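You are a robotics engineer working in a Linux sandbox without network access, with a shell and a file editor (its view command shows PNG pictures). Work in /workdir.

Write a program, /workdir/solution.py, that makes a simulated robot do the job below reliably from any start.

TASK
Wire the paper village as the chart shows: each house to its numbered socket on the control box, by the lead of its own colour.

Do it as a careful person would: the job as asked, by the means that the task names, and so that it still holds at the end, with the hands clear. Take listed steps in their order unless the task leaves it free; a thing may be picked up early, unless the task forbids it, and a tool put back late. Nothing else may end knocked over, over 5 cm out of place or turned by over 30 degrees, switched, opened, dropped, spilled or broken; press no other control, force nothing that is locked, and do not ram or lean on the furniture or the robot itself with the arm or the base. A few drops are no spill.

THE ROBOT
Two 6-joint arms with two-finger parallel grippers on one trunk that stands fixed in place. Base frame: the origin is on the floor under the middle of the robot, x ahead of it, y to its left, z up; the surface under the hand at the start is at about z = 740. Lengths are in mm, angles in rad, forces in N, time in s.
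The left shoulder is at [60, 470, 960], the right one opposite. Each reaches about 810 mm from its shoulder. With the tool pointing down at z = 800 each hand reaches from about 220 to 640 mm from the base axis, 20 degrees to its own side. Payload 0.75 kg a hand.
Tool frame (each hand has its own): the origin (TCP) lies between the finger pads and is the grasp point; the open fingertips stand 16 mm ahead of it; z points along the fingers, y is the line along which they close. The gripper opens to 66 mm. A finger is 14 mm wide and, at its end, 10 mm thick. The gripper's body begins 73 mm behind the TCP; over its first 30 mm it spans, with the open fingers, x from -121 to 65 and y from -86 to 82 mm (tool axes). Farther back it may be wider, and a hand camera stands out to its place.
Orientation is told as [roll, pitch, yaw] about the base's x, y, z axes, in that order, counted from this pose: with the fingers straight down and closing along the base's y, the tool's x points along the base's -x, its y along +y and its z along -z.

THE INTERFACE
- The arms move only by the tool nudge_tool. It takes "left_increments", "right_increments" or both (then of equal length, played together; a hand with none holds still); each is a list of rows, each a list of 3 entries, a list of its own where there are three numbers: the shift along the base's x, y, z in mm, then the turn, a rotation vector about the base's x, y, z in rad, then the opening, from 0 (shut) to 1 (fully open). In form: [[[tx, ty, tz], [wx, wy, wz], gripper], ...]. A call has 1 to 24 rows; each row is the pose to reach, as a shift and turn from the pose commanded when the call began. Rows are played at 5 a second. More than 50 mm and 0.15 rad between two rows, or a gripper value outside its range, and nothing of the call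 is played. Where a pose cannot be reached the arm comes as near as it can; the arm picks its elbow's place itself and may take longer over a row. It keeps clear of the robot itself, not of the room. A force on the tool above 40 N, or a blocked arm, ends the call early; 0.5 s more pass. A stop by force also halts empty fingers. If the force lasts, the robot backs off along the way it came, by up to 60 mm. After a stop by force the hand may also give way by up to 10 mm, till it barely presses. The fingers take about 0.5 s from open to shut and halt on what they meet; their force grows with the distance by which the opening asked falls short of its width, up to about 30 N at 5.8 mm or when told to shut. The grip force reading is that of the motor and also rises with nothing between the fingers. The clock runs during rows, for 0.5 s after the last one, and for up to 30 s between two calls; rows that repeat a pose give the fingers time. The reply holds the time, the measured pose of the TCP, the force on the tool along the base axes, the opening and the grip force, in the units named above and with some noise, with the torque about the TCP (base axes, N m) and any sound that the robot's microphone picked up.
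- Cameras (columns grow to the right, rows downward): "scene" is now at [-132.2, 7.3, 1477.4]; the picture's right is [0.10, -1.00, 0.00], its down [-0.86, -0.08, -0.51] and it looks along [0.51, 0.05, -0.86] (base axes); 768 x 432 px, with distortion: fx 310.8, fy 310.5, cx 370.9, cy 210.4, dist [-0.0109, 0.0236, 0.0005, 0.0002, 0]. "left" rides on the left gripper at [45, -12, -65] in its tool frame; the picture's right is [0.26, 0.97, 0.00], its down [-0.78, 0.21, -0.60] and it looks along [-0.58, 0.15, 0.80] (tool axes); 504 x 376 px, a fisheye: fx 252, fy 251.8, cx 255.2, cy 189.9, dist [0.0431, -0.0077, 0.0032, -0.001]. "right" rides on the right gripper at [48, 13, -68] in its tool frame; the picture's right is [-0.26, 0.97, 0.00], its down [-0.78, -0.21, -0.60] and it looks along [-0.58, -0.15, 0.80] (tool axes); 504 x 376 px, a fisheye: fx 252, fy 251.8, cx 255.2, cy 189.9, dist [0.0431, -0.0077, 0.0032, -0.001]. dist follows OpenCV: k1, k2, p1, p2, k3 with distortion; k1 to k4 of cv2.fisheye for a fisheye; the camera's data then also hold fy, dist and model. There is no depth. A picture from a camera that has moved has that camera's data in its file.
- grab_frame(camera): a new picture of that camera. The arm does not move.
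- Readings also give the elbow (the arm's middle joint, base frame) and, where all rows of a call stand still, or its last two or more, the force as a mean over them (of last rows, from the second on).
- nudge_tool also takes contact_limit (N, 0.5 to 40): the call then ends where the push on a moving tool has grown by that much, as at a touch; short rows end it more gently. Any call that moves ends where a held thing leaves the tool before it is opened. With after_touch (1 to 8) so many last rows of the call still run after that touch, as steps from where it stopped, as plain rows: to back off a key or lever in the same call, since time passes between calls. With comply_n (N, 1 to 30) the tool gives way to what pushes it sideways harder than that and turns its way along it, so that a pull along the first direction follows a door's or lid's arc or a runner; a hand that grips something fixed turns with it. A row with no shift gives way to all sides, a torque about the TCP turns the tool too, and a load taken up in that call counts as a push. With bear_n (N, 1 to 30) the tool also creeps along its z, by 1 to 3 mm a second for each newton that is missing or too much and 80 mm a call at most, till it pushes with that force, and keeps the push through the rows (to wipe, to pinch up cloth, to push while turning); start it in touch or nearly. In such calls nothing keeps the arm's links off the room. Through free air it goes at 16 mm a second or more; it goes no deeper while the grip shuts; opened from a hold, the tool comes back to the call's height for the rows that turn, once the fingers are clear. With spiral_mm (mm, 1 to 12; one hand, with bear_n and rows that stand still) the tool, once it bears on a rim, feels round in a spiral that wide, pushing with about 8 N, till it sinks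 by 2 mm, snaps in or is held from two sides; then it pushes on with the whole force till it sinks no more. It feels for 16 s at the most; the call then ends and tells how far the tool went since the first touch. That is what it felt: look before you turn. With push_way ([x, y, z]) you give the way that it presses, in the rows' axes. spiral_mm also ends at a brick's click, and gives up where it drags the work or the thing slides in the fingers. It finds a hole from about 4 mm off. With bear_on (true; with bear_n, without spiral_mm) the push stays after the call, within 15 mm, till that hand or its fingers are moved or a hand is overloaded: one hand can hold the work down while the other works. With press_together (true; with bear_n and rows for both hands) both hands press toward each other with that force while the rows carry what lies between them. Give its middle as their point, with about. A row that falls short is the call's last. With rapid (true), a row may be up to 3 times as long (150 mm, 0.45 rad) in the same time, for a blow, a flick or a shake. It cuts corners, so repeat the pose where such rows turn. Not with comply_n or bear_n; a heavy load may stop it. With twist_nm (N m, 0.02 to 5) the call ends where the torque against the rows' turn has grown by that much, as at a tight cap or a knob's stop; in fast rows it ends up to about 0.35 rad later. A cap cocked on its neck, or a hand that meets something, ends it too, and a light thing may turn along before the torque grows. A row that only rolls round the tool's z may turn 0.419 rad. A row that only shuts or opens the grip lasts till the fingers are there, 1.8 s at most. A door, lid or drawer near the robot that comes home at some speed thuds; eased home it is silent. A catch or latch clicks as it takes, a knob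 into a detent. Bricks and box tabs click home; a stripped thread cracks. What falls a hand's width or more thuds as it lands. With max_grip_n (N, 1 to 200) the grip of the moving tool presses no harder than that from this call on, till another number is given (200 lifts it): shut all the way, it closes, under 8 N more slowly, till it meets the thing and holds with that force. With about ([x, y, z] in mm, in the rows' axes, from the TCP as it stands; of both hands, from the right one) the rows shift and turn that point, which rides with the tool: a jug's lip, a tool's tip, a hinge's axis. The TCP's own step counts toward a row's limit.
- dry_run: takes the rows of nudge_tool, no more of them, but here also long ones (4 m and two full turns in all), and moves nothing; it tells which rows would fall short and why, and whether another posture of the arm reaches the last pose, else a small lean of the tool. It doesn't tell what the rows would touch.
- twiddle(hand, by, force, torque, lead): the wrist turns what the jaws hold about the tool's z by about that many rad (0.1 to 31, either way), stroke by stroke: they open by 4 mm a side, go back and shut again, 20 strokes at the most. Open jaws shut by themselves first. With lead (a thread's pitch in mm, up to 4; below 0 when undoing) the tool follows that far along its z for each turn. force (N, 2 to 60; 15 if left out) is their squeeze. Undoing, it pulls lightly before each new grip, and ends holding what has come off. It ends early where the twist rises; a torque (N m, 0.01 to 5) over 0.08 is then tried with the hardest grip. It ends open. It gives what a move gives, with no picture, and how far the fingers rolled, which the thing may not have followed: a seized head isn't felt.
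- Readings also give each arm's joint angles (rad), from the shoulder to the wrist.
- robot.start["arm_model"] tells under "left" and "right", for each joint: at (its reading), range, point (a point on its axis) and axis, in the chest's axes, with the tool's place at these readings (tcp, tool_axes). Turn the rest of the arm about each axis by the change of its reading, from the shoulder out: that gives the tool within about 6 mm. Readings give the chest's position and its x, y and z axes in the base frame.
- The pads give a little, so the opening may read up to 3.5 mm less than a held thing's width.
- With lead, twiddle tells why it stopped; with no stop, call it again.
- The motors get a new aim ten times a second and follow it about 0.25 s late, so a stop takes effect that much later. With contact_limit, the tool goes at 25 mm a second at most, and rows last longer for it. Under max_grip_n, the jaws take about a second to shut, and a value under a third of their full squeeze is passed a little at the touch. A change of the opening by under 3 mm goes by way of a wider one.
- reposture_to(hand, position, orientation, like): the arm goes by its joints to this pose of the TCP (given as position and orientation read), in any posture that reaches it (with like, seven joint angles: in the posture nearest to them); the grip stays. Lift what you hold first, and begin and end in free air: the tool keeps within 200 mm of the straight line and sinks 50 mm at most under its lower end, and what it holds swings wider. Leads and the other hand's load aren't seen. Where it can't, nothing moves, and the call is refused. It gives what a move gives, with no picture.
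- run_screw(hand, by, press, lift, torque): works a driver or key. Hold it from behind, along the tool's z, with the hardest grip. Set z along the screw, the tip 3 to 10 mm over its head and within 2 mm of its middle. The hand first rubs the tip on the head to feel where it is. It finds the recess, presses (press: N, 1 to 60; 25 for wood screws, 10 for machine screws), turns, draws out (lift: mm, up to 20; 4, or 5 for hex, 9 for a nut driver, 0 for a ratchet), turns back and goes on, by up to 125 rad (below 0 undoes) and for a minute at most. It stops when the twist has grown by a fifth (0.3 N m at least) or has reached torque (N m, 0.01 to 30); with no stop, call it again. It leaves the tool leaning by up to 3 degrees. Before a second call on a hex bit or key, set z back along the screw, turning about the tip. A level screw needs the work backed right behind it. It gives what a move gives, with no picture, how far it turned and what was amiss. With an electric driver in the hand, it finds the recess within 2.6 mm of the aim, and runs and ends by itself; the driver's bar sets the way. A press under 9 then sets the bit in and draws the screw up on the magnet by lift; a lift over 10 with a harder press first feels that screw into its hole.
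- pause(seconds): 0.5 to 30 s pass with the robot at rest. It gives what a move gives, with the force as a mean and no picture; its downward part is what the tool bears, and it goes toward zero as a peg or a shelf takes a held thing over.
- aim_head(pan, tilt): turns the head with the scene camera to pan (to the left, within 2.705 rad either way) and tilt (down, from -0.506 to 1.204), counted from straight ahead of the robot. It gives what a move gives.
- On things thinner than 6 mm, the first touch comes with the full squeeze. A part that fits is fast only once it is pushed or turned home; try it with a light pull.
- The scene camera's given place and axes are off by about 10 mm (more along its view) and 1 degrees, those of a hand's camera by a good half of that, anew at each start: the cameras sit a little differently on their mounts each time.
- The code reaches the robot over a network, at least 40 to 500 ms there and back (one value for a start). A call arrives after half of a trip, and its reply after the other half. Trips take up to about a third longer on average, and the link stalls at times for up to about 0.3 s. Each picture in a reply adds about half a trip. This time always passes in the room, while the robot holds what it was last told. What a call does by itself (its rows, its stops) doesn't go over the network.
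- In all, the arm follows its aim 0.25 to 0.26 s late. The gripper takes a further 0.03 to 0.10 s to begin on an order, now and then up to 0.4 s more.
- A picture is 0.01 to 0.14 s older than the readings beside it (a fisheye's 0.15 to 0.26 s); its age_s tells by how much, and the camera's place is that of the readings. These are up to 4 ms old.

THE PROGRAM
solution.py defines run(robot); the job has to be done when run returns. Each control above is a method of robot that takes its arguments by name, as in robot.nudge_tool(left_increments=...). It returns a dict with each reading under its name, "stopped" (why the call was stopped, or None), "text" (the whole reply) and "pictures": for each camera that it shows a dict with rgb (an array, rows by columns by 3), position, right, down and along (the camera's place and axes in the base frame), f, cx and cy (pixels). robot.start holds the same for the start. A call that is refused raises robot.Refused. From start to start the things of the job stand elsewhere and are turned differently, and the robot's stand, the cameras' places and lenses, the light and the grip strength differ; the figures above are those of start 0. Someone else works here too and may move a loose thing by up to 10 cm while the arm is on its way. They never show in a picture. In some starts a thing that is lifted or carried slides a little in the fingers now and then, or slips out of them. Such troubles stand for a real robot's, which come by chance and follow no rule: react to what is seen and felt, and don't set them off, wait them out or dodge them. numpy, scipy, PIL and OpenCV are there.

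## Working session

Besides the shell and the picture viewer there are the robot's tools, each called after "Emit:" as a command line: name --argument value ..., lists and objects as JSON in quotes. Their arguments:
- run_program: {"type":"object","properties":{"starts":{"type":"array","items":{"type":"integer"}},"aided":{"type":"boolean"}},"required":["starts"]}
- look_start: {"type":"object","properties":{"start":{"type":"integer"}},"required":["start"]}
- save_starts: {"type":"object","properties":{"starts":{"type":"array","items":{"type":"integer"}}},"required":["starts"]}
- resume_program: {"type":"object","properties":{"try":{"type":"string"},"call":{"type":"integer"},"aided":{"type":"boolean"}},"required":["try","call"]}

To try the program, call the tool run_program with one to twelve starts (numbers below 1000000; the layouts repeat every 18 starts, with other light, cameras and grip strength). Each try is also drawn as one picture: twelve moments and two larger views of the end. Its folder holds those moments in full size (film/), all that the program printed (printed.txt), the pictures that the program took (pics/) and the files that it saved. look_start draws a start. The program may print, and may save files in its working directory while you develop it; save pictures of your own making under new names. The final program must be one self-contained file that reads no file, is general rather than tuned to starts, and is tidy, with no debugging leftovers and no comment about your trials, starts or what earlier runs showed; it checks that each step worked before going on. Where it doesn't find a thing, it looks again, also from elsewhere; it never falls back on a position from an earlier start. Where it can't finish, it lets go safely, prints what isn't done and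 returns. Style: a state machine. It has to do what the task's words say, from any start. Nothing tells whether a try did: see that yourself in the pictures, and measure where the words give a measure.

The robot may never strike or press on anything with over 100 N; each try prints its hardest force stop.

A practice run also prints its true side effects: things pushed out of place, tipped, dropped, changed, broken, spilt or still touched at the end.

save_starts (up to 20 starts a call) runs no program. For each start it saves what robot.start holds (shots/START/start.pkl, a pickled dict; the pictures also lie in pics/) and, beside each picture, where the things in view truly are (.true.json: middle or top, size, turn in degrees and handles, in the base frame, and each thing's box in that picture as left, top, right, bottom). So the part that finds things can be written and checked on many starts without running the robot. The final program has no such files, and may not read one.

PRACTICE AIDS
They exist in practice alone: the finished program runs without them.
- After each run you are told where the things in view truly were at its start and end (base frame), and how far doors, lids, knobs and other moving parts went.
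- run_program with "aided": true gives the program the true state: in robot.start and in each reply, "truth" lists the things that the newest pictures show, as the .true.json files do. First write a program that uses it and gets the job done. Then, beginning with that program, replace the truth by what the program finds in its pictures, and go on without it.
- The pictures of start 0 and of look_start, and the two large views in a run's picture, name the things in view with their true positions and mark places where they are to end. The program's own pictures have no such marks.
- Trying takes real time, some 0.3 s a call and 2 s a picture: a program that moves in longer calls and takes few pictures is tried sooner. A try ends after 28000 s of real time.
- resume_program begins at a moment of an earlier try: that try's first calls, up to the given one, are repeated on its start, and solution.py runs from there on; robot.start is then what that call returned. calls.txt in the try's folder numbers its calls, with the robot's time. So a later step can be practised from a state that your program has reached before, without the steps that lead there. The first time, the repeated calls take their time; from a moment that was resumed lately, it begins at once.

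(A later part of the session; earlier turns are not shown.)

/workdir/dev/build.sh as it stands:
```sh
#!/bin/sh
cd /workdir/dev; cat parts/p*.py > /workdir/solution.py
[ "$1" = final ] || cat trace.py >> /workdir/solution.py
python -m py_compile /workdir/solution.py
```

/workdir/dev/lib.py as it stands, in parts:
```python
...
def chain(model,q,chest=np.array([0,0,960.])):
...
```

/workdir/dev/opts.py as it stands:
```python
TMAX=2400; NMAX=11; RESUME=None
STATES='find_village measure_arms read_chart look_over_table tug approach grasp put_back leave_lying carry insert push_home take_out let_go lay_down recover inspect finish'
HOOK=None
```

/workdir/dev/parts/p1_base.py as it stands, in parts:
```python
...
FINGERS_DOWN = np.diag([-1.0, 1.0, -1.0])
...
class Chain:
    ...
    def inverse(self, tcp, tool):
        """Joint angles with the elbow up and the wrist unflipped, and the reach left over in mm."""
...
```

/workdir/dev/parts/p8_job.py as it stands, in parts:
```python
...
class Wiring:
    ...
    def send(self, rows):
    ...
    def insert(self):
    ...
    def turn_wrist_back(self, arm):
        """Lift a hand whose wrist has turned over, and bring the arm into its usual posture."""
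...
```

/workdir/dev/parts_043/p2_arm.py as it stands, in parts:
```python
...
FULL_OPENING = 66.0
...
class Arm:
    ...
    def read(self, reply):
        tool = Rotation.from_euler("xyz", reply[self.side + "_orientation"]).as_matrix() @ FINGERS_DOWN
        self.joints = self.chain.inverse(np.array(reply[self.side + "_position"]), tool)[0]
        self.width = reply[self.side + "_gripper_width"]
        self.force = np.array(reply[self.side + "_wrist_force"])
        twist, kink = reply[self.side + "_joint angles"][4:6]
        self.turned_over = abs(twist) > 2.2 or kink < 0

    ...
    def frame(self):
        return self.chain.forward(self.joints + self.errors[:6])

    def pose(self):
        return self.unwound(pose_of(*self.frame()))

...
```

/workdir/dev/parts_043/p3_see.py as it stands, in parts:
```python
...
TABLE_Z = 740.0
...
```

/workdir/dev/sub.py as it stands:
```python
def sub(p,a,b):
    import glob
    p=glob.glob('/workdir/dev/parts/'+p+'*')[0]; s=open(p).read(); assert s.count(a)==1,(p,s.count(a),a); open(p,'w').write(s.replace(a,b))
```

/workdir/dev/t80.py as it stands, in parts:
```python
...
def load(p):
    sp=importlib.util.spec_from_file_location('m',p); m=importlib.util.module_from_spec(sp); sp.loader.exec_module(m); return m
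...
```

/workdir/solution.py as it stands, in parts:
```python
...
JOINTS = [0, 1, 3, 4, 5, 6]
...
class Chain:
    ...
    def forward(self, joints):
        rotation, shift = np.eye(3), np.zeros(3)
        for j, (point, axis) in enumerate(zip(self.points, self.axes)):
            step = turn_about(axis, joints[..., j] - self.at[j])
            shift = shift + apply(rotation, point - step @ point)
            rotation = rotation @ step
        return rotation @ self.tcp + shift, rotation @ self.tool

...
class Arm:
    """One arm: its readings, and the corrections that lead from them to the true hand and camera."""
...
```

View /workdir/dev/v/h.png

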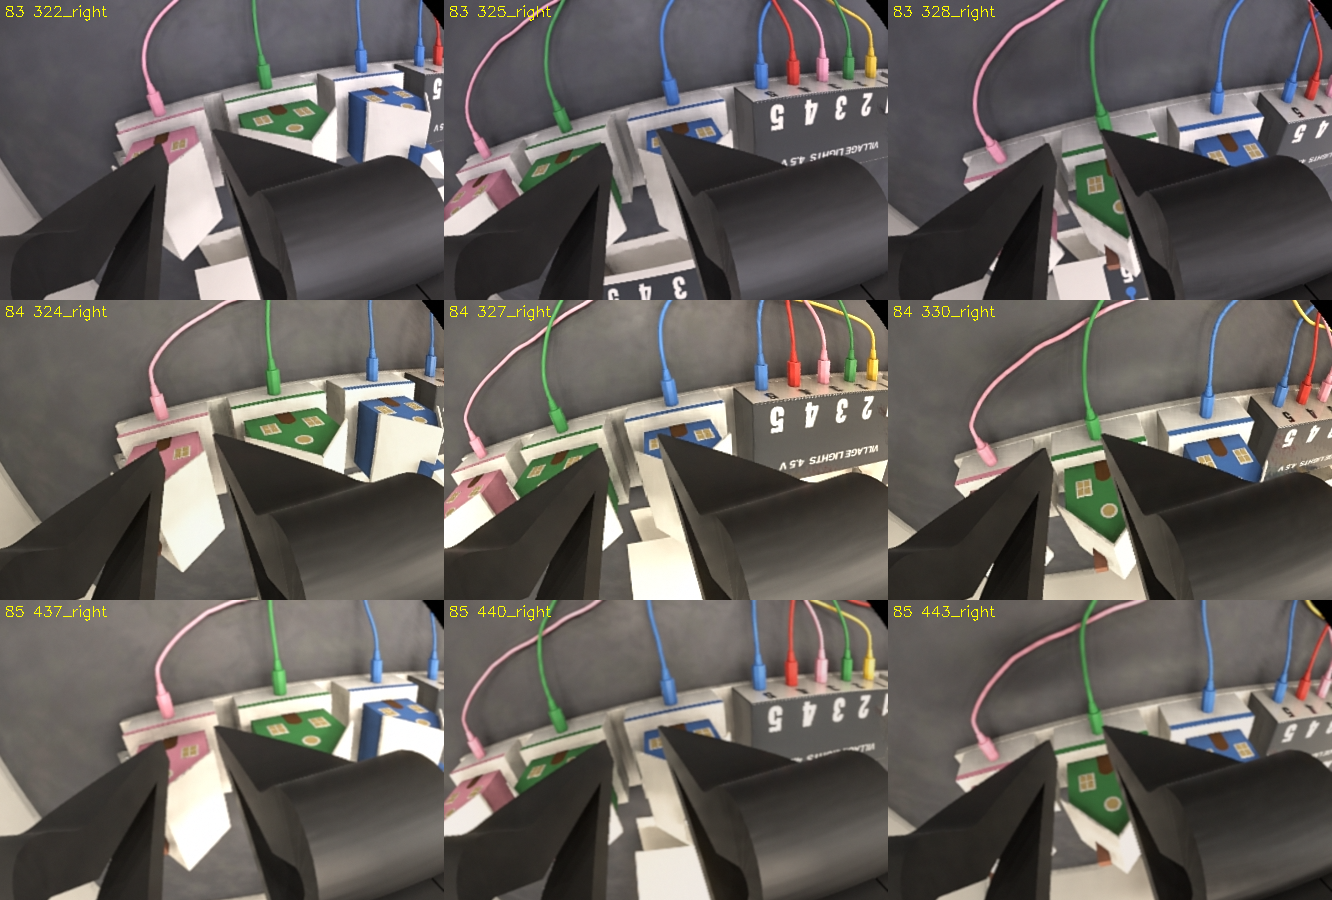

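```bash
cd /workdir/dev; sed -i 's/TMAX=2400/TMAX=12/' opts.py; ./build.sh; tail -3 ../solution.py | cut -c1-80
```

```text
    except Enough: print('cut',sorted(job.seated))
    except Exception: print(traceback.format_exc()[-900:])
    finally: r.save(); pickle.dump(snaps,open('snaps.pkl','wb')); print('rounds'
```

Emit:
run_program --starts '[174]'

```text
start 174: the program ran to its end; ended at 10 s after 6 calls; force stops 0; side effects: none; picture: runs/047_start174/film.png
truly, at the start (base frame, mm): green lead middle [228.0, -221.0, 743.0]; green plug middle [224.0, 42.0, 746.0], turned 1.0 degrees; green plug middle [232.0, -484.0, 746.0], turned 1.0 degrees; red lead middle [405.0, -272.0, 743.0]; red plug middle [440.0, -11.0, 747.0], turned -8.0 degrees; red plug middle [366.0, -533.0, 747.0], turned -8.0 degrees; pink lead middle [312.0, -182.0, 743.0]; pink plug middle [330.0, 80.0, 746.0], turned -4.0 degrees; pink plug middle [293.0, -444.0, 746.0], turned -4.0 degrees; yellow lead middle [403.0, -238.0, 743.0]; yellow plug middle [382.0, 11.0, 746.0], turned 2.0 degrees; yellow plug middle [419.0, -484.0, 747.0], turned -20.0 degrees; blue lead middle [391.0, -150.0, 744.0]; blue plug middle [394.0, 111.0, 746.0], turned -5.0 degrees; blue plug middle [381.0, -410.0, 750.0], turned 4.0 degrees
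truly, at the end (base frame, mm): green lead middle [228.0, -221.0, 743.0]; green plug middle [224.0, 42.0, 746.0], turned 1.0 degrees; green plug middle [232.0, -484.0, 746.0], turned 1.0 degrees; red lead middle [405.0, -272.0, 743.0]; red plug middle [440.0, -11.0, 747.0], turned -8.0 degrees; red plug middle [366.0, -533.0, 747.0], turned -8.0 degrees; pink lead middle [312.0, -182.0, 743.0]; pink plug middle [330.0, 80.0, 746.0], turned -4.0 degrees; pink plug middle [293.0, -444.0, 746.0], turned -4.0 degrees; yellow lead middle [403.0, -238.0, 743.0]; yellow plug middle [382.0, 11.0, 746.0], turned 2.0 degrees; yellow plug middle [419.0, -484.0, 747.0], turned -20.0 degrees; blue lead middle [391.0, -150.0, 744.0]; blue plug middle [394.0, 111.0, 746.0], turned -5.0 degrees; blue plug middle [381.0, -410.0, 750.0], turned 4.0 degrees; wiring chart middle [730.0, -85.0, 903.0], turned -82.0 degrees
1 hindered: a hand didn't get where it was sent
2 hindered: stopped in row 8 (left hand): the arm was blocked; the commanded pose 
3 hindered: a hand didn't get where it was sent
4 hindered: a hand didn't get where it was sent
5 hindered: a hand didn't get where it was sent
6 hindered: a hand didn't get where it was sent
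6 not done: couldn't make out the village and its chart; nothing is wire
6 rounds 0 t 9.8 cpu 1
```

```bash
cd /workdir; cat runs/047_start174/trace.txt; python - <<'E'
import pickle,numpy as np
L=pickle.load(open('runs/047_start174/log.pkl','rb'))
np.set_printoptions(linewidth=200,suppress=True,precision=3)
for l in L[1:4]:
    print(l[0]); 
    for k,v in l[1].items():
        print(k); print(np.array([r[0]+r[1]+[r[2]] for r in v]))
    print(l[2]['text'])
E
```

```text
0 t0 == find_village  cpu 1
1 t3    l 11 [400. 100. 990.   0.  55.   0.] e [ 23.1 -51.9  27.5  17.9 -13.9  17.7] F [ 3.5 -6.3  4.8] w 66.2
1 t3    r 11 [ 400. -160.  990.    0.   55.    0.] e [ 1.6 -0.4 -8.4  0.2  0.  -1.2] F [-1.9 -5.  -0.3] w 66.1
1 t3 !! hindered: a hand didn't get where it was sent
1 t3 == recover  cpu 1
1 t3 == find_village  cpu 1
2 t6    l 8 [ 423.3   48.3 1017.7   18.    41.2   17.6] e [0. 0. 0. 0. 0. 0.] F [ 1.7 -3.   1.8] w 66.2 stopped in row 8 (left hand): the arm was blocked; the commanded pose is now the measured one
2 t6    r 8 [ 399.8 -190.4  993.7   -0.2   47.     0.9] e [0. 0. 0. 0. 0. 0.] F [0.3 1.1 0.3] w 66.1 stopped in row 8 (left hand): the arm was blocked; the commanded pose is now the measured one
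2 t6 !! hindered: stopped in row 8 (left hand): the arm was blocked; the commanded pose is now the measured one
2 t6 == recover  cpu 1
2 t6 == find_village  cpu 1
3 t7    l 7 [400. 160. 990.   0.  39.   0.] e [  23.9 -112.6   22.4   17.9    2.1   18.4] F [ 1.8 -3.4  1.5] w 66.2 left hand out of reach, approached as far as the arm can: row 1 (row 1: joint 3 at its end (1 is at the shoulder); short by 23.0 mm and 0.07 rad)
3 t7    r 7 [ 400. -220.  990.    0.   39.    0.] e [-0.6 11.5  5.  -0.1  3.4 -0. ] F [-0.6  0.2 -5.2] w 66.1 left hand out of reach, approached as far as the arm can: row 1 (row 1: joint 3 at its end (1 is at the shoulder); short by 23.0 mm and 0.07 rad)
3 t7 !! hindered: a hand didn't get where it was sent
3 t7 == recover  cpu 1
3 t7 == find_village  cpu 1
4 t8    l 9 [400. 100. 990.   0.  55.   0.] e [ 24.4 -53.   24.6  17.8 -13.8  17.9] F [ 2.2 -3.1  1.3] w 66.2 left hand out of reach, approached as far as the arm can: row 1 (row 1: joint 3 at its end (1 is at the shoulder); short by 10.0 mm and 0.07 rad)
4 t8    r 9 [ 400. -160.  990.    0.   55.    0.] e [ -1.7 -30.5   3.3   0.2  -8.5   0.1] F [-1.3 -1.7  0.3] w 66.1 left hand out of reach, approached as far as the arm can: row 1 (row 1: joint 3 at its end (1 is at the shoulder); short by 10.0 mm and 0.07 rad)
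4 t8 !! hindered: a hand didn't get where it was sent
4 t8 == recover  cpu 1
4 t8 == find_village  cpu 1
5 t9    l 8 [400. 130. 990.   0.  47.   0.] e [ 24.  -83.1  27.3  17.9  -5.8  17.5] F [ 2.5 -5.5  3.1] w 66.2 left hand out of reach, approached as far as the arm can: row 1 (row 1: joint 3 at its end (1 is at the shoulder); short by 14.0 mm and 0.07 rad)
5 t9    r 8 [ 400. -190.  990.    0.   47.    0.] e [-0.4 -1.7 -1.7 -0.2  0.2 -0.4] F [1.4 0.2 2.9] w 66.1 left hand out of reach, approached as far as the arm can: row 1 (row 1: joint 3 at its end (1 is at the shoulder); short by 14.0 mm and 0.07 rad)
5 t9 !! hindered: a hand didn't get where it was sent
5 t9 == recover  cpu 1
5 t9 == find_village  cpu 1
6 t10    l 7 [400. 160. 990.   0.  39.   0.] e [  24.  -113.1   27.5   17.8    2.2   17.4] F [ 2.7 -6.   1.5] w 66.2 left hand out of reach, approached as far as the arm can: row 1 (row 1: joint 3 at its end (1 is at the shoulder); short by 22.0 mm and 0.07 rad)
6 t10    r 7 [ 400. -220.  990.    0.   39.    0.] e [-0.6 14.   0.5 -0.1  4.5 -0. ] F [ 2.2  3.4 -1.4] w 66.1 left hand out of reach, approached as far as the arm can: row 1 (row 1: joint 3 at its end (1 is at the shoulder); short by 22.0 mm and 0.07 rad)
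6 t10 !! hindered: a hand didn't get where it was sent
6 t10 == recover  cpu 1
6 t10 == find_village  cpu 1
6 t10 == finish  cpu 1
6 t10 !! not done: couldn't make out the village and its chart; nothing is wired
6 t10 !! rounds 0 t 9.8 cpu 1
nudge_tool
left_increments
[[  7.601  10.843  -0.491  -0.009  -0.102  -0.01    1.   ]
 [ 17.701  21.438  -5.714  -0.012  -0.199  -0.002   1.   ]
 [ 27.823  31.979 -11.018  -0.015  -0.296  -0.002   1.   ]
 [ 37.97   42.484 -16.412  -0.018  -0.393  -0.003   1.   ]
 [ 48.148  52.961 -21.898  -0.021  -0.49   -0.003   1.   ]
 [ 58.365  63.414 -27.474  -0.023  -0.587  -0.004   1.   ]
 [ 68.631  73.845 -33.136  -0.026  -0.684  -0.004   1.   ]
 [ 81.218  86.052 -38.882  -0.026  -0.781   0.002   1.   ]
 [ 92.981  97.73  -44.702  -0.026  -0.878   0.006   1.   ]
 [103.349 108.221 -50.589  -0.027  -0.974   0.006   1.   ]
 [103.349 108.221 -50.589  -0.027  -0.974   0.006   1.   ]]
right_increments
[[  5.278  18.261  -6.407   0.005  -0.116   0.001   1.   ]
 [ 13.047  36.755 -14.541   0.007  -0.224   0.002   1.   ]
 [ 22.444  56.739 -31.351  -0.007  -0.314   0.005   1.   ]
 [ 29.995  75.254 -40.078  -0.006  -0.423   0.006   1.   ]
 [ 37.596  93.765 -48.905  -0.004  -0.532   0.008   1.   ]
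 [ 45.263 112.273 -57.832  -0.003  -0.641   0.009   1.   ]
 [ 53.011 130.779 -66.86   -0.002  -0.75    0.011   1.   ]
 [ 60.857 149.282 -75.986  -0.     -0.859   0.012   1.   ]
 [ 70.65  170.024 -80.296   0.008  -0.975   0.005   1.   ]
 [ 70.65  170.024 -80.296   0.008  -0.975   0.005   1.   ]
 [ 70.65  170.024 -80.296   0.008  -0.975   0.005   1.   ]]
time: 2.9
left_position: [417.0, 43.5, 1025.5]
left_orientation: [0.4, -0.677, 0.054]
left_wrist_force: [3.5, -6.3, 4.8]
left_torque: [0.07, 0.13, -0.04]
left_gripper_width: 66.2
left_gripper_force: 0.0
left_joint angles: [1.122, 1.101, 0.0, 0.035, -0.853, 2.011, 0.935]
left_elbow: [188.3, 204.1, 1043.3]
right_position: [392.5, -160.3, 987.8]
right_orientation: [-0.035, -0.96, 0.033]
right_wrist_force: [-1.9, -5.0, -0.3]
right_torque: [-0.03, 0.1, 0.1]
right_gripper_width: 66.1
right_gripper_force: 0.0
right_joint angles: [1.073, 0.115, 0.0, 1.974, -1.168, 0.904, 1.766]
right_elbow: [106.3, -388.8, 1248.0]
left joints allow a turn about the tool's z of: [4.712, -1.222]
right joints allow a turn about the tool's z of: [1.222, -4.712]
chest position: [0.0, -0.0, 959.9]
chest axes: [[1.0, 0.0, 0.0], [0.0, 1.0, 0.0], [0.0, 0.0, 1.0]]
nudge_tool
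left_increments
[[ -4.546  12.218  -4.837  -0.04   -0.023  -0.05    1.   ]
 [ -7.829  24.985  -8.494  -0.077  -0.051  -0.098   1.   ]
 [-11.618  37.385 -12.701  -0.117  -0.074  -0.145   1.   ]
 [-15.357  49.774 -16.914  -0.158  -0.096  -0.192   1.   ]
 [-19.048  62.157 -21.138  -0.201  -0.116  -0.238   1.   ]
 [-22.694  74.532 -25.374  -0.244  -0.135  -0.284   1.   ]
 [-26.297  86.898 -29.621  -0.288  -0.151  -0.328   1.   ]
 [-26.297  86.898 -29.621  -0.288  -0.151  -0.328   1.   ]]
right_increments
[[ -0.082 -21.003  10.114   0.017   0.068  -0.005   1.   ]
 [ -0.529 -35.802  14.839   0.027   0.138  -0.008   1.   ]
 [ -0.529 -35.802  14.839   0.027   0.138  -0.008   1.   ]
 [ -0.529 -35.802  14.839   0.027   0.138  -0.008   1.   ]
 [ -0.529 -35.802  14.839   0.027   0.138  -0.008   1.   ]
 [ -0.529 -35.802  14.839   0.027   0.138  -0.008   1.   ]
 [ -0.529 -35.802  14.839   0.027   0.138  -0.008   1.   ]
 [ -0.529 -35.802  14.839   0.027   0.138  -0.008   1.   ]]
time: 5.9
left_position: [417.2, 43.7, 1025.6]
left_orientation: [0.398, -0.679, 0.056]
left_wrist_force: [1.7, -3.0, 1.8]
left_torque: [-0.12, 0.0, -0.04]
left_gripper_width: 66.2
left_gripper_force: 0.1
left_joint angles: [1.121, 1.101, 0.0, 0.035, -0.855, 2.011, 0.937]
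left_elbow: [189.6, 202.7, 1041.6]
right_position: [391.7, -190.5, 1001.2]
right_orientation: [0.022, -0.82, -0.019]
right_wrist_force: [0.3, 1.1, 0.3]
right_torque: [-0.01, 0.0, -0.02]
right_gripper_width: 66.1
right_gripper_force: 0.1
right_joint angles: [0.981, 0.002, 0.0, 1.99, -0.925, 0.853, 1.52]
right_elbow: [92.5, -419.2, 1259.5]
left joints allow a turn about the tool's z of: [3.84, -2.094]
right joints allow a turn about the tool's z of: [1.396, -4.538]
chest position: [0.0, -0.0, 959.9]
chest axes: [[1.0, 0.0, 0.0], [0.0, 1.0, 0.0], [0.0, 0.0, 1.0]]
stops so far: 1
stopped in row 8 (left hand): the arm was blocked; the commanded pose is now the measured one
nudge_tool
left_increments
[[ -3.031  22.025   8.815  -0.061  -0.012  -0.044   1.   ]
 [ -7.419  41.536   4.035  -0.112  -0.018  -0.095   1.   ]
 [-11.708  61.001  -0.728  -0.164  -0.021  -0.146   1.   ]
 [-15.916  80.438  -5.487  -0.215  -0.022  -0.197   1.   ]
 [-20.048  99.85  -10.246  -0.262  -0.018  -0.255   1.   ]
 [-24.108 119.233 -15.005  -0.314  -0.013  -0.306   1.   ]
 [-24.108 119.233 -15.005  -0.314  -0.013  -0.306   1.   ]]
right_increments
[[  0.292 -17.653  10.088  -0.003   0.067   0.002   1.   ]
 [  2.626 -30.82   12.89   -0.004   0.13    0.001   1.   ]
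 [  2.626 -30.82   12.89   -0.004   0.13    0.001   1.   ]
 [  2.626 -30.82   12.89   -0.004   0.13    0.001   1.   ]
 [  2.626 -30.82   12.89   -0.004   0.13    0.001   1.   ]
 [  2.626 -30.82   12.89   -0.004   0.13    0.001   1.   ]
 [  2.626 -30.82   12.89   -0.004   0.13    0.001   1.   ]]
time: 7.0
left_position: [417.8, 42.7, 1020.3]
left_orientation: [0.415, -0.674, 0.044]
left_wrist_force: [1.8, -3.4, 1.5]
left_torque: [-0.12, -0.01, -0.01]
left_gripper_width: 66.2
left_gripper_force: 0.1
left_joint angles: [1.121, 1.1, 0.0, 0.059, -0.852, 2.004, 0.942]
left_elbow: [185.9, 203.4, 1043.1]
left hand out of reach, approached as far as the arm can: row 1 (row 1: joint 3 at its end (1 is at the shoulder); short by 23.0 mm and 0.07 rad)
right_position: [391.9, -208.5, 1003.1]
right_orientation: [0.0, -0.74, -0.002]
right_wrist_force: [-0.6, 0.2, -5.2]
right_torque: [0.09, -0.06, 0.0]
right_gripper_width: 66.1
right_gripper_force: 0.0
right_joint angles: [0.925, -0.035, 0.0, 1.986, -0.787, 0.862, 1.353]
right_elbow: [89.0, -431.4, 1261.7]
left joints allow a turn about the tool's z of: [3.84, -2.094]
right joints allow a turn about the tool's z of: [1.571, -4.363]
chest position: [0.0, -0.0, 959.9]
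chest axes: [[1.0, 0.0, 0.0], [0.0, 1.0, 0.0], [0.0, 0.0, 1.0]]
stops so far: 1
```

```bash
cd /workdir/dev; grep -n "turned_over\|turn_wrist_back" parts/*.py; python - <<'E'
from sub import sub
sub('p2','''        twist, kink = reply[self.side + "_joint angles"][4:6]
        self.turned_over = abs(twist) > 2.2 or kink < 0
''','''        elbow, twist, kink = reply[self.side + "_joint angles"][3:6]
        self.awkward = elbow < STRAIGHT_ELBOW or abs(twist) > 2.2 or kink < 0
''')
sub('p2','return self.turned_over or','return self.awkward or')
sub('p2','SAG = 9.0\n','SAG = 9.0\nSTRAIGHT_ELBOW = 0.35\n')
sub('p8','''    def turn_wrist_back(self, arm):
        """Lift a hand whose wrist has turned over, and bring the arm into its usual posture."""
        _, y, z = arm.frame()[0]
        top = max(z, TABLE_Z + 260)
        self.send({arm: [[[0, 0, rise], [0, 0, 0], arm.opening / FULL_OPENING] for rise in np.linspace(0, top - z, 9)]})
        arm.read(self.robot.reposture_to(hand=arm.side, position=[350, y, top], orientation=[0, 0, 0],
                                         like=self.robot.start[arm.side + "_joint angles"]))
        arm.aim = arm.pose()

''','')
sub('p8','''        for arm in self.arms:
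            if arm.turned_over:
                self.turn_wrist_back(arm)
''','''        self.restore_postures()
''')
sub('p8','''    def set_fingers(self, arm, opening):
''','''    def restore_postures(self):
        """Lift each hand whose wrist has turned over or whose elbow is straight, and give its arm the usual posture."""
        for arm in [arm for arm in self.arms if arm.awkward]:
            _, y, z = arm.frame()[0]
            place = np.array([330, arm.sign * max(arm.sign * y, 120), max(z, TABLE_Z + 260)])
            self.send({arm: [[[0, 0, rise], [0, 0, 0], arm.opening / FULL_OPENING]
                             for rise in np.linspace(0, place[2] - z, 9)]})
            usual = np.insert(arm.chain.inverse(place, FINGERS_DOWN)[0], 2, 0.0)
            arm.read(self.robot.reposture_to(hand=arm.side, position=place.tolist(), orientation=[0, 0, 0],
                                             like=usual.tolist()))
            arm.aim = arm.pose()

    def set_fingers(self, arm, opening):
''')
sub('p8','''        self.counts["surveys"] += 1
        for arm in self.arms:
''','''        self.counts["surveys"] += 1
        self.restore_postures()
        for arm in self.arms:
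''')
E
sed -i 's/TMAX=12/TMAX=40/' opts.py; ./build.sh; cd ..; python - <<'E'
import pickle,glob,numpy as np
E
python - <<'E'
# lowest elbow reading in earlier traced runs
import pickle,glob,numpy as np
out=[]
for f in sorted(glob.glob('/workdir/runs/04[0-2]*/log.pkl')+glob.glob('/workdir/runs/03[5-9]*/log.pkl')):
    L=pickle.load(open(f,'rb'))
    e=[min(l[2]['left_joint angles'][3],l[2]['right_joint angles'][3]) for l in L[1:] if 'left_joint angles' in l[2]]
    if e: out.append(min(e))
print(len(out),np.round(np.sort(out)[:15],2))
E
```

```text
parts/p2_arm.py:58:        self.turned_over = abs(twist) > 2.2 or kink < 0
parts/p2_arm.py:100:        return self.turned_over or np.linalg.norm(miss[:3]) > 40 or np.abs(wrap(miss[3:])).max() > 0.25
parts/p8_job.py:486:    def turn_wrist_back(self, arm):
parts/p8_job.py:506:            if arm.turned_over:
parts/p8_job.py:507:                self.turn_wrist_back(arm)
26 [0.56 0.56 0.56 0.56 0.58 0.58 0.58 0.6  0.61 0.61 0.61 0.62 0.62 0.62
 0.63]
```

Emit:
run_program --starts '[174]'

```text
start 174: the program ran to its end; ended at 42 s after 18 calls; force stops 0; side effects: none; picture: runs/048_start174/film.png
truly, at the start (base frame, mm): green lead middle [228.0, -221.0, 743.0]; green plug middle [224.0, 42.0, 746.0], turned 1.0 degrees; green plug middle [232.0, -484.0, 746.0], turned 1.0 degrees; red lead middle [405.0, -272.0, 743.0]; red plug middle [440.0, -11.0, 747.0], turned -8.0 degrees; red plug middle [366.0, -533.0, 747.0], turned -8.0 degrees; pink lead middle [312.0, -182.0, 743.0]; pink plug middle [330.0, 80.0, 746.0], turned -4.0 degrees; pink plug middle [293.0, -444.0, 746.0], turned -4.0 degrees; yellow lead middle [403.0, -238.0, 743.0]; yellow plug middle [382.0, 11.0, 746.0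], turned 2.0 degrees; yellow plug middle [419.0, -484.0, 747.0], turned -20.0 degrees; blue lead middle [391.0, -150.0, 744.0]; blue plug middle [394.0, 111.0, 746.0], turned -5.0 degrees; blue plug middle [381.0, -410.0, 750.0], turned 4.0 degrees
truly, at the end (base frame, mm): green lead middle [228.0, -221.0, 743.0]; green plug middle [224.0, 42.0, 746.0], turned 1.0 degrees; green plug middle [232.0, -484.0, 746.0], turned 1.0 degrees; red lead middle [405.0, -272.0, 743.0]; red plug middle [440.0, -11.0, 747.0], turned -8.0 degrees; red plug middle [366.0, -533.0, 747.0], turned -8.0 degrees; pink lead middle [312.0, -182.0, 743.0]; pink plug middle [330.0, 80.0, 746.0], turned -4.0 degrees; pink plug middle [293.0, -444.0, 746.0], turned -4.0 degrees; yellow lead middle [403.0, -238.0, 743.0]; yellow plug middle [382.0, 11.0, 746.0], turned 2.0 degrees; yellow plug middle [419.0, -484.0, 747.0], turned -20.0 degrees; blue lead middle [391.0, -150.0, 744.0]; blue plug middle [394.0, 111.0, 746.0], turned -5.0 degrees; blue plug middle [381.0, -410.0, 750.0], turned 4.0 degrees; wiring chart middle [730.0, -85.0, 903.0], turned -82.0 degrees
3 hindered: stopped in row 11 (left hand): the arm was blocked; the commanded pose
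6 hindered: stopped in row 9 (left hand): the arm was blocked; the commanded pose 
11 hindered: stopped in row 9 (left hand): the arm was blocked; the commanded pose 
16 hindered: stopped in row 11 (left hand): the arm was blocked; the commanded pose
18 cut []
18 rounds 0 t 42.3 cpu 1
```

```bash
cd /workdir; cat runs/048_start174/trace.txt; cat runs/048_start174/calls.txt; python - <<'E'
import pickle,numpy as np
L=pickle.load(open('runs/048_start174/log.pkl','rb'))
np.set_printoptions(linewidth=200,suppress=True,precision=3)
for i,l in enumerate(L[1:9],1):
    print(i,l[0], l[1] if l[0]!='nudge_tool' else ''); 
    if l[0]!='grab_frame': print('\n'.join(x for x in l[2]['text'].split('\n') if not x.startswith(('right','chest','left_t','left_g'))))
E
```

```text
0 t0 == find_village  cpu 1
1 t2    l 9 [ 288.5   -5.  1039.6   -0.4   -0.6    1.1] e [-0.2  0.6  2.3  0.   0.2 -0.3] F [ 0.5 -0.9  1.8] w 66.2
3 t8    l 11 [ 404.2   85.2 1020.5   13.2   22.7   22.9] e [0. 0. 0. 0. 0. 0.] F [ 2.9 -4.9  3.4] w 66.2 stopped in row 11 (left hand): the arm was blocked; the commanded pose is now the measured one
3 t8    r 11 [ 397.9 -162.2  985.7    0.3   55.1   -0.9] e [0. 0. 0. 0. 0. 0.] F [-0.3 -0.2  0.3] w 66.1 stopped in row 11 (left hand): the arm was blocked; the commanded pose is now the measured one
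3 t8 !! hindered: stopped in row 11 (left hand): the arm was blocked; the commanded pose is now the measured one
3 t8 == recover  cpu 1
4 t10    l 9 [ 404.2   85.2 1020.5   13.2   22.7   22.9] e [ 0.1 -0.1  0.2 -0.  -0.  -0.1] F [ 2.8 -4.9  3.3] w 66.2
5 t12 == find_village  cpu 1
6 t15    l 9 [ 376.1   55.7 1011.1   -0.7   -3.9    5.1] e [0. 0. 0. 0. 0. 0.] F [-0.1 -0.  -2.7] w 66.2 stopped in row 9 (left hand): the arm was blocked; the commanded pose is now the measured one
6 t15 !! hindered: stopped in row 9 (left hand): the arm was blocked; the commanded pose is now the measured one
6 t15 == recover  cpu 1
7 t18    l 9 [ 376.1   55.7 1011.1   -0.7   -3.9    5.1] e [ 0.  -0.   0.1  0.   0.  -0. ] F [ 2.5 -3.1  2.1] w 66.2
8 t20 == find_village  cpu 1
9 t22    l 9 [ 374.9   57.3 1024.6   -0.6   -3.     4.1] e [ 0.1 -0.  -0.   0.   0.  -0.1] F [ 4.6 -6.1  5.6] w 66.2
11 t26    l 9 [ 419.1   99.5 1038.1    4.5   11.2   15.4] e [0. 0. 0. 0. 0. 0.] F [0.1 0.2 1.1] w 66.2 stopped in row 9 (left hand): the arm was blocked; the commanded pose is now the measured one
11 t26    r 9 [ 400.5 -221.2  999.    -0.5   38.9   -0.2] e [0. 0. 0. 0. 0. 0.] F [-0.7  0.3  0.1] w 66.1 stopped in row 9 (left hand): the arm was blocked; the commanded pose is now the measured one
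11 t26 !! hindered: stopped in row 9 (left hand): the arm was blocked; the commanded pose is now the measured one
11 t26 == recover  cpu 1
12 t29    l 9 [ 419.1   99.5 1038.1    4.5   11.2   15.4] e [ 0.  -0.  -0.  -0.  -0.  -0.1] F [ 0.5 -1.   0.5] w 66.2
13 t31 == find_village  cpu 1
14 t33    l 9 [ 375.7   59.9 1036.8   -0.7   -1.8    3.3] e [ 0.1  0.1  0.4  0.   0.  -0.1] F [ 2.9 -4.1  2.4] w 66.2
16 t38    l 11 [ 394.3   80.5 1034.5   17.    30.    24. ] e [0. 0. 0. 0. 0. 0.] F [ 0.6 -1.9  1.6] w 66.2 stopped in row 11 (left hand): the arm was blocked; the commanded pose is now the measured one
16 t38    r 11 [ 399.7 -160.3  996.1    0.3   54.7   -0.4] e [0. 0. 0. 0. 0. 0.] F [0.8 0.7 0.4] w 66.1 stopped in row 11 (left hand): the arm was blocked; the commanded pose is now the measured one
16 t38 !! hindered: stopped in row 11 (left hand): the arm was blocked; the commanded pose is now the measured one
16 t38 == recover  cpu 1
17 t40    l 9 [ 394.3   80.5 1034.5   17.    30.    24. ] e [0. 0. 0. 0. 0. 0.] F [ 0.6 -1.2  0.7] w 66.2
18 t42 !! cut []
18 t42 !! rounds 0 t 42.3 cpu 1
1 2.4 s nudge_tool
2 4.4 s reposture_to
3 7.8 s nudge_tool
4 10.2 s nudge_tool
5 12.4 s reposture_to
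6 15.3 s nudge_tool
7 17.8 s nudge_tool
8 20.0 s reposture_to
9 22.4 s nudge_tool
10 23.3 s reposture_to
11 26.2 s nudge_tool
12 28.7 s nudge_tool
13 30.9 s reposture_to
14 33.3 s nudge_tool
15 34.1 s reposture_to
16 37.5 s nudge_tool
17 40.0 s nudge_tool
18 42.3 s reposture_to
1 nudge_tool 
time: 2.4
left_position: [288.4, -4.6, 1052.9]
left_orientation: [0.014, 0.007, -0.007]
left_wrist_force: [1.3, -1.1, 1.7]
left_mean force: [0.53, -0.93, 1.76]
left_joint angles: [1.122, 0.911, 0.0, 0.112, 0.002, 2.133, 1.115]
left_elbow: [176.8, 221.8, 1096.9]
left joints allow a turn about the tool's z of: [4.014, -1.92]
2 reposture_to {'hand': 'left', 'position': [330.0, 120.0, 1050.5535157138722], 'orientation': [0, 0, 0], 'like': [0.9136452753125255, 0.28940645743392324, 0.0, 1.2150440435187866, 0.0005741813738002755, 1.6376191066058414, 0.9129205318398359]}
time: 4.4
left_position: [362.4, 51.8, 1060.8]
left_orientation: [0.032, 0.023, 0.004]
left_wrist_force: [2.8, -4.0, 5.1]
left_joint angles: [0.944, 0.935, 0.0, 0.031, 0.0, 2.215, 0.948]
left_elbow: [223.6, 243.7, 1089.6]
3 nudge_tool 
time: 7.8
left_position: [401.0, 80.4, 1029.9]
left_orientation: [0.429, -0.363, 0.07]
left_wrist_force: [2.9, -4.9, 3.4]
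left_joint angles: [1.037, 1.045, 0.0, 0.037, -0.635, 2.215, 0.834]
left_elbow: [207.9, 224.2, 1059.6]
left joints allow a turn about the tool's z of: [0.0, 0.0]
stops so far: 1
stopped in row 11 (left hand): the arm was blocked; the commanded pose is now the measured one
4 nudge_tool 
time: 10.2
left_position: [401.1, 80.3, 1030.1]
left_orientation: [0.428, -0.363, 0.07]
left_wrist_force: [2.5, -4.6, 3.0]
left_mean force: [2.8, -4.87, 3.28]
left_joint angles: [1.037, 1.045, 0.0, 0.035, -0.635, 2.215, 0.834]
left_elbow: [207.9, 224.2, 1059.6]
left joints allow a turn about the tool's z of: [0.0, 0.0]
stops so far: 1
5 reposture_to {'hand': 'left', 'position': [330.0, 120.0, 1029.864069981465], 'orientation': [0, 0, 0], 'like': [0.9136452753125255, 0.2869745747080219, 0.0, 1.2876353766626067, 0.0005697212029698306, 1.567459670651071, 0.9128773007295701]}
time: 12.4
left_position: [376.7, 54.7, 1021.2]
left_orientation: [0.092, 0.066, -0.007]
left_wrist_force: [0.4, -0.2, -3.4]
left_joint angles: [0.92, 1.011, 0.0, 0.033, -0.005, 2.211, 0.908]
left_elbow: [237.2, 241.4, 1067.0]
stops so far: 1
6 nudge_tool 
time: 15.3
left_position: [376.8, 54.7, 1022.0]
left_orientation: [0.089, 0.068, -0.007]
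left_wrist_force: [2.7, -2.5, 1.9]
left_mean force: [-0.13, -0.01, -2.73]
left_joint angles: [0.92, 1.011, 0.0, 0.033, -0.002, 2.211, 0.908]
left_elbow: [237.2, 241.4, 1067.0]
left joints allow a turn about the tool's z of: [0.0, 0.0]
stops so far: 2
stopped in row 9 (left hand): the arm was blocked; the commanded pose is now the measured one
7 nudge_tool 
time: 17.8
left_position: [376.8, 54.7, 1022.1]
left_orientation: [0.089, 0.068, -0.007]
left_wrist_force: [2.3, -2.0, 1.5]
left_mean force: [2.45, -3.12, 2.1]
left_joint angles: [0.92, 1.011, 0.0, 0.031, -0.002, 2.211, 0.908]
left_elbow: [237.2, 241.4, 1067.0]
left joints allow a turn about the tool's z of: [0.0, 0.0]
stops so far: 2
8 reposture_to {'hand': 'left', 'position': [330.0, 120.0, 1022.0010747314901], 'orientation': [0, 0, 0], 'like': [0.9136452753125255, 0.287457815161273, 0.0, 1.3131346483125128, 0.0005688385234345894, 1.5414771638957525, 0.9128613632970337]}
time: 20.0
left_position: [375.5, 56.5, 1035.6]
left_orientation: [0.072, 0.052, -0.007]
left_wrist_force: [4.4, -6.4, 5.5]
left_joint angles: [0.92, 0.981, 0.0, 0.037, -0.002, 2.211, 0.908]
left_elbow: [231.4, 241.9, 1079.1]
stops so far: 2
```

```bash
cd /workdir/dev; cat parts/p*.py > ../solution.py; cat >> ../solution.py <<'E'

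def run(robot):
    np.set_printoptions(suppress=True,precision=2,linewidth=200)
    f=open('exp.txt','w')
    def show(tag,r):
        print(tag,np.array(r['left_position']),np.array(r['left_orientation']),np.array(r['left_joint angles']),[l for l in r['text'].split('\n') if not l.startswith(('left_','right_','chest','head ','time','left j','right j','stops so'))],file=f,flush=True)
    def dry(tag,rows):
        r=robot.dry_run(left_increments=rows); print('DRY',tag,'|',{k:v for k,v in r.items() if k!='pictures'},file=f,flush=True)
    def line(d,w=(0,0,0),n=4): return [[(np.array(d)*k/n).tolist(),(np.array(w)*k/n).tolist(),1] for k in range(1,n+1)]
    def tests():
        dry('in',line((-50,105,0)))
        dry('in+down',line((-50,105,-100)))
        dry('in+up',line((-50,105,60)))
        dry('down',line((0,0,-120)))
        dry('lean',line((60,60,-30),(0,-0.5,0)))
        dry('unlean',line((-50,105,0),(0.3,0.15,0)))
        dry('out then down',[[[10,-20,10],[0,0,0],1],[[25,-45,-20],[0,0,0],1],[[25,-45,-60],[0,0,0],1],[[5,-10,-80],[0,0,0],1],[[-15,30,-80],[0,0,0],1],[[-30,70,-80],[0,0,0],1]])
    show('start',robot.start); tests()
    try: show('repost',robot.reposture_to(hand='left',position=[330,120,1050],orientation=[0,0,0],like=[0.91,0.29,0,1.2,0,1.64,0.91]))
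    except robot.Refused as e: print('refused',e,file=f)
    tests()
    try: show('repost nolike',robot.reposture_to(hand='left',position=[300,250,1000],orientation=[0,0,0]))
    except robot.Refused as e: print('refused',e,file=f)
    tests()
E
```

```text
(no output)
```

Emit:
run_program --starts '[174]'

```text
start 174: the program ran to its end; ended at 6 s after 23 calls; force stops 0; side effects: none; picture: runs/049_start174/film.png
truly, at the start (base frame, mm): green lead middle [228.0, -221.0, 743.0]; green plug middle [224.0, 42.0, 746.0], turned 1.0 degrees; green plug middle [232.0, -484.0, 746.0], turned 1.0 degrees; red lead middle [405.0, -272.0, 743.0]; red plug middle [440.0, -11.0, 747.0], turned -8.0 degrees; red plug middle [366.0, -533.0, 747.0], turned -8.0 degrees; pink lead middle [312.0, -182.0, 743.0]; pink plug middle [330.0, 80.0, 746.0], turned -4.0 degrees; pink plug middle [293.0, -444.0, 746.0], turned -4.0 degrees; yellow lead middle [403.0, -238.0, 743.0]; yellow plug middle [382.0, 11.0, 746.0], turned 2.0 degrees; yellow plug middle [419.0, -484.0, 747.0], turned -20.0 degrees; blue lead middle [391.0, -150.0, 744.0]; blue plug middle [394.0, 111.0, 746.0], turned -5.0 degrees; blue plug middle [381.0, -410.0, 750.0], turned 4.0 degrees
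truly, at the end (base frame, mm): green lead middle [228.0, -221.0, 743.0]; green plug middle [224.0, 42.0, 746.0], turned 1.0 degrees; green plug middle [232.0, -484.0, 746.0], turned 1.0 degrees; red lead middle [405.0, -272.0, 743.0]; red plug middle [440.0, -11.0, 747.0], turned -8.0 degrees; red plug middle [366.0, -533.0, 747.0], turned -8.0 degrees; pink lead middle [312.0, -182.0, 743.0]; pink plug middle [330.0, 80.0, 746.0], turned -4.0 degrees; pink plug middle [293.0, -444.0, 746.0], turned -4.0 degrees; yellow lead middle [403.0, -238.0, 743.0]; yellow plug middle [382.0, 11.0, 746.0], turned 2.0 degrees; yellow plug middle [419.0, -484.0, 747.0], turned -20.0 degrees; blue lead middle [391.0, -150.0, 744.0]; blue plug middle [394.0, 111.0, 746.0], turned -5.0 degrees; blue plug middle [381.0, -410.0, 750.0], turned 4.0 degrees; wiring chart middle [730.0, -85.0, 903.0], turned -82.0 degrees
```

```bash
cd /workdir; cat $(ls -d runs/*_start174 | tail -1)/exp.txt
```

```text
start [ 288.7   -5.3 1050.6] [ 0.02  0.01 -0.01] [1.12 0.88 0.   0.19 0.   2.1  1.11] []
DRY in | {'stopped': None, 'text': 'every row is in reach', 'every row is in reach': ''}
DRY in+down | {'stopped': None, 'text': 'every row is in reach', 'every row is in reach': ''}
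DRY in+up | {'stopped': None, 'text': 'every row is in reach', 'every row is in reach': ''}
DRY down | {'stopped': None, 'text': 'every row is in reach', 'every row is in reach': ''}
DRY lean | {'stopped': None, 'text': 'every row is in reach', 'every row is in reach': ''}
DRY unlean | {'stopped': None, 'text': 'every row is in reach', 'every row is in reach': ''}
DRY out then down | {'stopped': None, 'text': 'left hand would fall short: row 1, 2, 3 (row 1: the arm is stretched; short by 25.0 mm and 0.0 rad; another posture of the arm reaches the last pose)', 'left hand would fall short': 'row 1, 2, 3 (row 1: the arm is stretched; short by 25.0 mm and 0.0 rad; another posture of the arm reaches the last pose)'}
repost [ 359.6   50.  1060.5] [0.03 0.02 0.  ] [0.95 0.94 0.   0.03 0.   2.21 0.95] []
DRY in | {'stopped': None, 'text': 'every row is in reach', 'every row is in reach': ''}
DRY in+down | {'stopped': None, 'text': 'every row is in reach', 'every row is in reach': ''}
DRY in+up | {'stopped': None, 'text': 'every row is in reach', 'every row is in reach': ''}
DRY down | {'stopped': None, 'text': 'every row is in reach', 'every row is in reach': ''}
DRY lean | {'stopped': None, 'text': 'every row is in reach', 'every row is in reach': ''}
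DRY unlean | {'stopped': None, 'text': 'every row is in reach', 'every row is in reach': ''}
DRY out then down | {'stopped': None, 'text': 'every row is in reach', 'every row is in reach': ''}
repost nolike [ 413.3   88.9 1043. ] [0.05 0.04 0.01] [0.82 0.97 0.   0.02 0.   2.21 0.83] []
DRY in | {'stopped': None, 'text': 'every row is in reach', 'every row is in reach': ''}
DRY in+down | {'stopped': None, 'text': 'every row is in reach', 'every row is in reach': ''}
DRY in+up | {'stopped': None, 'text': 'every row is in reach', 'every row is in reach': ''}
DRY down | {'stopped': None, 'text': 'every row is in reach', 'every row is in reach': ''}
DRY lean | {'stopped': None, 'text': 'every row is in reach', 'every row is in reach': ''}
DRY unlean | {'stopped': None, 'text': 'every row is in reach', 'every row is in reach': ''}
DRY out then down | {'stopped': None, 'text': 'every row is in reach', 'every row is in reach': ''}
```

```bash
cd /workdir/dev; cat parts/p*.py > ../solution.py; cat >> ../solution.py <<'E'

def run(robot):
    np.set_printoptions(suppress=True,precision=2,linewidth=200)
    f=open('exp.txt','w')
    def show(tag,r):
        print(tag,r['time'],np.array(r['left_position']),np.array(r['left_orientation']),np.array(r['left_joint angles']),np.array(r['left_wrist_force']),[l[:150] for l in r['text'].split('\n') if not l.startswith(('left_','right_','chest','head ','time','left j','right j','stops so'))],file=f,flush=True)
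    def line(d,w=(0,0,0),n=4): return [[(np.array(d)*k/n).tolist(),(np.array(w)*k/n).tolist(),1] for k in range(1,n+1)]
    def go(tag,rows,**k):
        try: show(tag,robot.nudge_tool(left_increments=rows,**k))
        except robot.Refused as e: print(tag,'refused',e,file=f)
    show('start',robot.start)
    go('down',line((0,0,-45),n=1))
    go('down',line((0,0,-45),n=1))
    go('in',line((-20,40,0),n=1))
    go('in',line((-20,40,0),n=1))
    go('out',line((40,-80,40),n=3))
    go('out',line((20,-40,20),n=1))
    go('out',line((10,-20,20),n=1))
    go('hold',line((0,0,0),n=3))
    go('in',line((-20,40,-20),n=1))
    go('in',line((-20,40,-20),n=1))
    go('in',line((-20,40,0),n=1))
E
```

```text
(no output)
```

Emit:
run_program --starts '[174]'

```text
start 174: the program ran to its end; ended at 11 s after 11 calls; force stops 0; side effects: none; picture: runs/050_start174/film.png
truly, at the start (base frame, mm): green lead middle [228.0, -221.0, 743.0]; green plug middle [224.0, 42.0, 746.0], turned 1.0 degrees; green plug middle [232.0, -484.0, 746.0], turned 1.0 degrees; red lead middle [405.0, -272.0, 743.0]; red plug middle [440.0, -11.0, 747.0], turned -8.0 degrees; red plug middle [366.0, -533.0, 747.0], turned -8.0 degrees; pink lead middle [312.0, -182.0, 743.0]; pink plug middle [330.0, 80.0, 746.0], turned -4.0 degrees; pink plug middle [293.0, -444.0, 746.0], turned -4.0 degrees; yellow lead middle [403.0, -238.0, 743.0]; yellow plug middle [382.0, 11.0, 746.0], turned 2.0 degrees; yellow plug middle [419.0, -484.0, 747.0], turned -20.0 degrees; blue lead middle [391.0, -150.0, 744.0]; blue plug middle [394.0, 111.0, 746.0], turned -5.0 degrees; blue plug middle [381.0, -410.0, 750.0], turned 4.0 degrees
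truly, at the end (base frame, mm): green lead middle [228.0, -221.0, 743.0]; green plug middle [224.0, 42.0, 746.0], turned 1.0 degrees; green plug middle [232.0, -484.0, 746.0], turned 1.0 degrees; red lead middle [405.0, -272.0, 743.0]; red plug middle [440.0, -11.0, 747.0], turned -8.0 degrees; red plug middle [366.0, -533.0, 747.0], turned -8.0 degrees; pink lead middle [312.0, -182.0, 743.0]; pink plug middle [330.0, 80.0, 746.0], turned -4.0 degrees; pink plug middle [293.0, -444.0, 746.0], turned -4.0 degrees; yellow lead middle [403.0, -238.0, 743.0]; yellow plug middle [382.0, 11.0, 746.0], turned 2.0 degrees; yellow plug middle [419.0, -484.0, 747.0], turned -20.0 degrees; blue lead middle [391.0, -150.0, 744.0]; blue plug middle [394.0, 111.0, 746.0], turned -5.0 degrees; blue plug middle [381.0, -410.0, 750.0], turned 4.0 degrees
```

```bash
cd /workdir; cat $(ls -d runs/*_start174 | tail -1)/exp.txt
```

```text
start 0.0 [ 288.7   -5.3 1050.6] [ 0.02  0.01 -0.01] [1.12 0.88 0.   0.19 0.   2.1  1.11] [-0.5  0.  -0.5] []
down 1.1 [ 287.    -1.8 1036.1] [ 0.06  0.03 -0.01] [1.12 0.98 0.   0.04 0.   2.19 1.11] [ 4.7 -7.7  6.2] []
down 1.9 [ 286.9   -1.8 1036.2] [ 0.06  0.03 -0.01] [1.12 0.98 0.   0.04 0.   2.19 1.11] [ 4.3 -6.8  5.7] []
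in 2.7 [ 286.9   -1.8 1036.2] [ 0.06  0.03 -0.01] [1.12 0.98 0.   0.04 0.   2.19 1.11] [ 3.2 -6.4  6.1] []
in 4.1 [ 286.7   -1.8 1036.6] [ 0.06  0.03 -0.01] [1.12 0.98 0.   0.04 0.   2.2  1.11] [ 3.1 -7.1  4.5] ['stopped in row 1 (left hand): the arm was blocked; the commanded pose is now the measured one']
out 5.0 [ 287.8   -4.1 1028.7] [ 0.07  0.04 -0.01] [1.12 0.98 0.   0.08 0.   2.17 1.11] [ 1.3 -1.6 -1.5] ['left hand out of reach, approached as far as the arm can: row 1 (row 1: the arm is stretched; short by 33.0 mm and 0.0 rad)']
out 5.8 [ 287.8   -4.1 1028.9] [ 0.07  0.04 -0.01] [1.12 0.98 0.   0.08 0.   2.17 1.11] [ 1.  -1.1 -1.6] ['left hand out of reach, approached as far as the arm can: row 1 (row 1: the arm is stretched; short by 50.0 mm and 0.0 rad)']
out 6.6 [ 287.8   -4.1 1029.1] [ 0.07  0.04 -0.01] [1.12 0.97 0.   0.08 0.   2.17 1.11] [ 0.6 -1.6 -1.8] ['left hand out of reach, approached as far as the arm can: row 1 (row 1: the arm is stretched; short by 30.0 mm and 0.0 rad)']
hold 7.8 [ 287.9   -3.8 1029.4] [ 0.07  0.04 -0.01] [1.12 0.97 0.   0.07 0.   2.17 1.11] [ 0.3 -0.9 -1.1] []
in 9.2 [ 285.2    1.7 1038.6] [ 0.07  0.04 -0.01] [1.12 0.98 0.   0.04 0.   2.21 1.11] [ 3.4 -7.8  5.8] []
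in 10.0 [ 285.3    1.7 1038.7] [ 0.07  0.04 -0.01] [1.12 0.98 0.   0.04 0.   2.21 1.11] [ 3.5 -7.3  4.6] []
in 11.3 [ 285.3    1.7 1038.7] [ 0.07  0.04 -0.01] [1.12 0.98 0.   0.04 0.   2.21 1.11] [ 3.1 -5.5  3.5] ['stopped in row 1 (left hand): the arm was blocked; the commanded pose is now the measured one']
```

```bash
cd /workdir/dev; cat parts/p*.py > ../solution.py; cat >> ../solution.py <<'E'

def run(robot):
    np.set_printoptions(suppress=True,precision=2,linewidth=200)
    f=open('exp.txt','w')
    last=[robot.start]
    arm=Arm('left',robot.start)
    def show(tag,r):
        last[0]=r
        print(tag,r['time'],np.array(r['left_position']),np.array(r['left_orientation']),np.array(r['left_joint angles']),np.array(r['left_wrist_force']),[l[:150] for l in r['text'].split('\n') if not l.startswith(('left_','right_','chest','head ','time','left j','right j','stops so'))],file=f,flush=True)
    def go(tag,rows,**k):
        try: show(tag,robot.nudge_tool(left_increments=rows,**k))
        except robot.Refused as e: print(tag,'refused',e,file=f)
    cmd=[np.array(robot.start['left_joint angles'])[JOINTS]]
    def joints(tag,sh,el,wr,n,**k):
        q=cmd[0].copy(); q[[1,2,4]]=sh,el,wr
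        tcp,tool=arm.chain.forward(np.linspace(cmd[0],q,n+1))
        turns=Rotation.from_matrix(tool[1:]@tool[0].T).as_rotvec()
        go(tag+str((sh,el,wr)),[[(p-tcp[0]).tolist(),w.tolist(),1] for p,w in zip(tcp[1:],turns)],**k)
        cmd[0]=q
        if last[0]['stopped'] or 'out of reach' in last[0]['text']: cmd[0]=np.array(last[0]['left_joint angles'])[JOINTS]
    show('start',robot.start)
    go('right away',[[[0,0,0],[0,0,0],1]])
    joints('wind',0.85,0.15,1.7,6)
    joints('wind',0.75,0.15,1.3,6)
    joints('swing',0.8,0.2,1.5,3)
    joints('swing',0.85,0.3,1.7,4)
    joints('swing',0.85,0.45,1.9,4)
    joints('in',0.7,0.8,1.8,4)
    joints('in',0.4,1.1,1.7,6)
E
```

```text
(no output)
```

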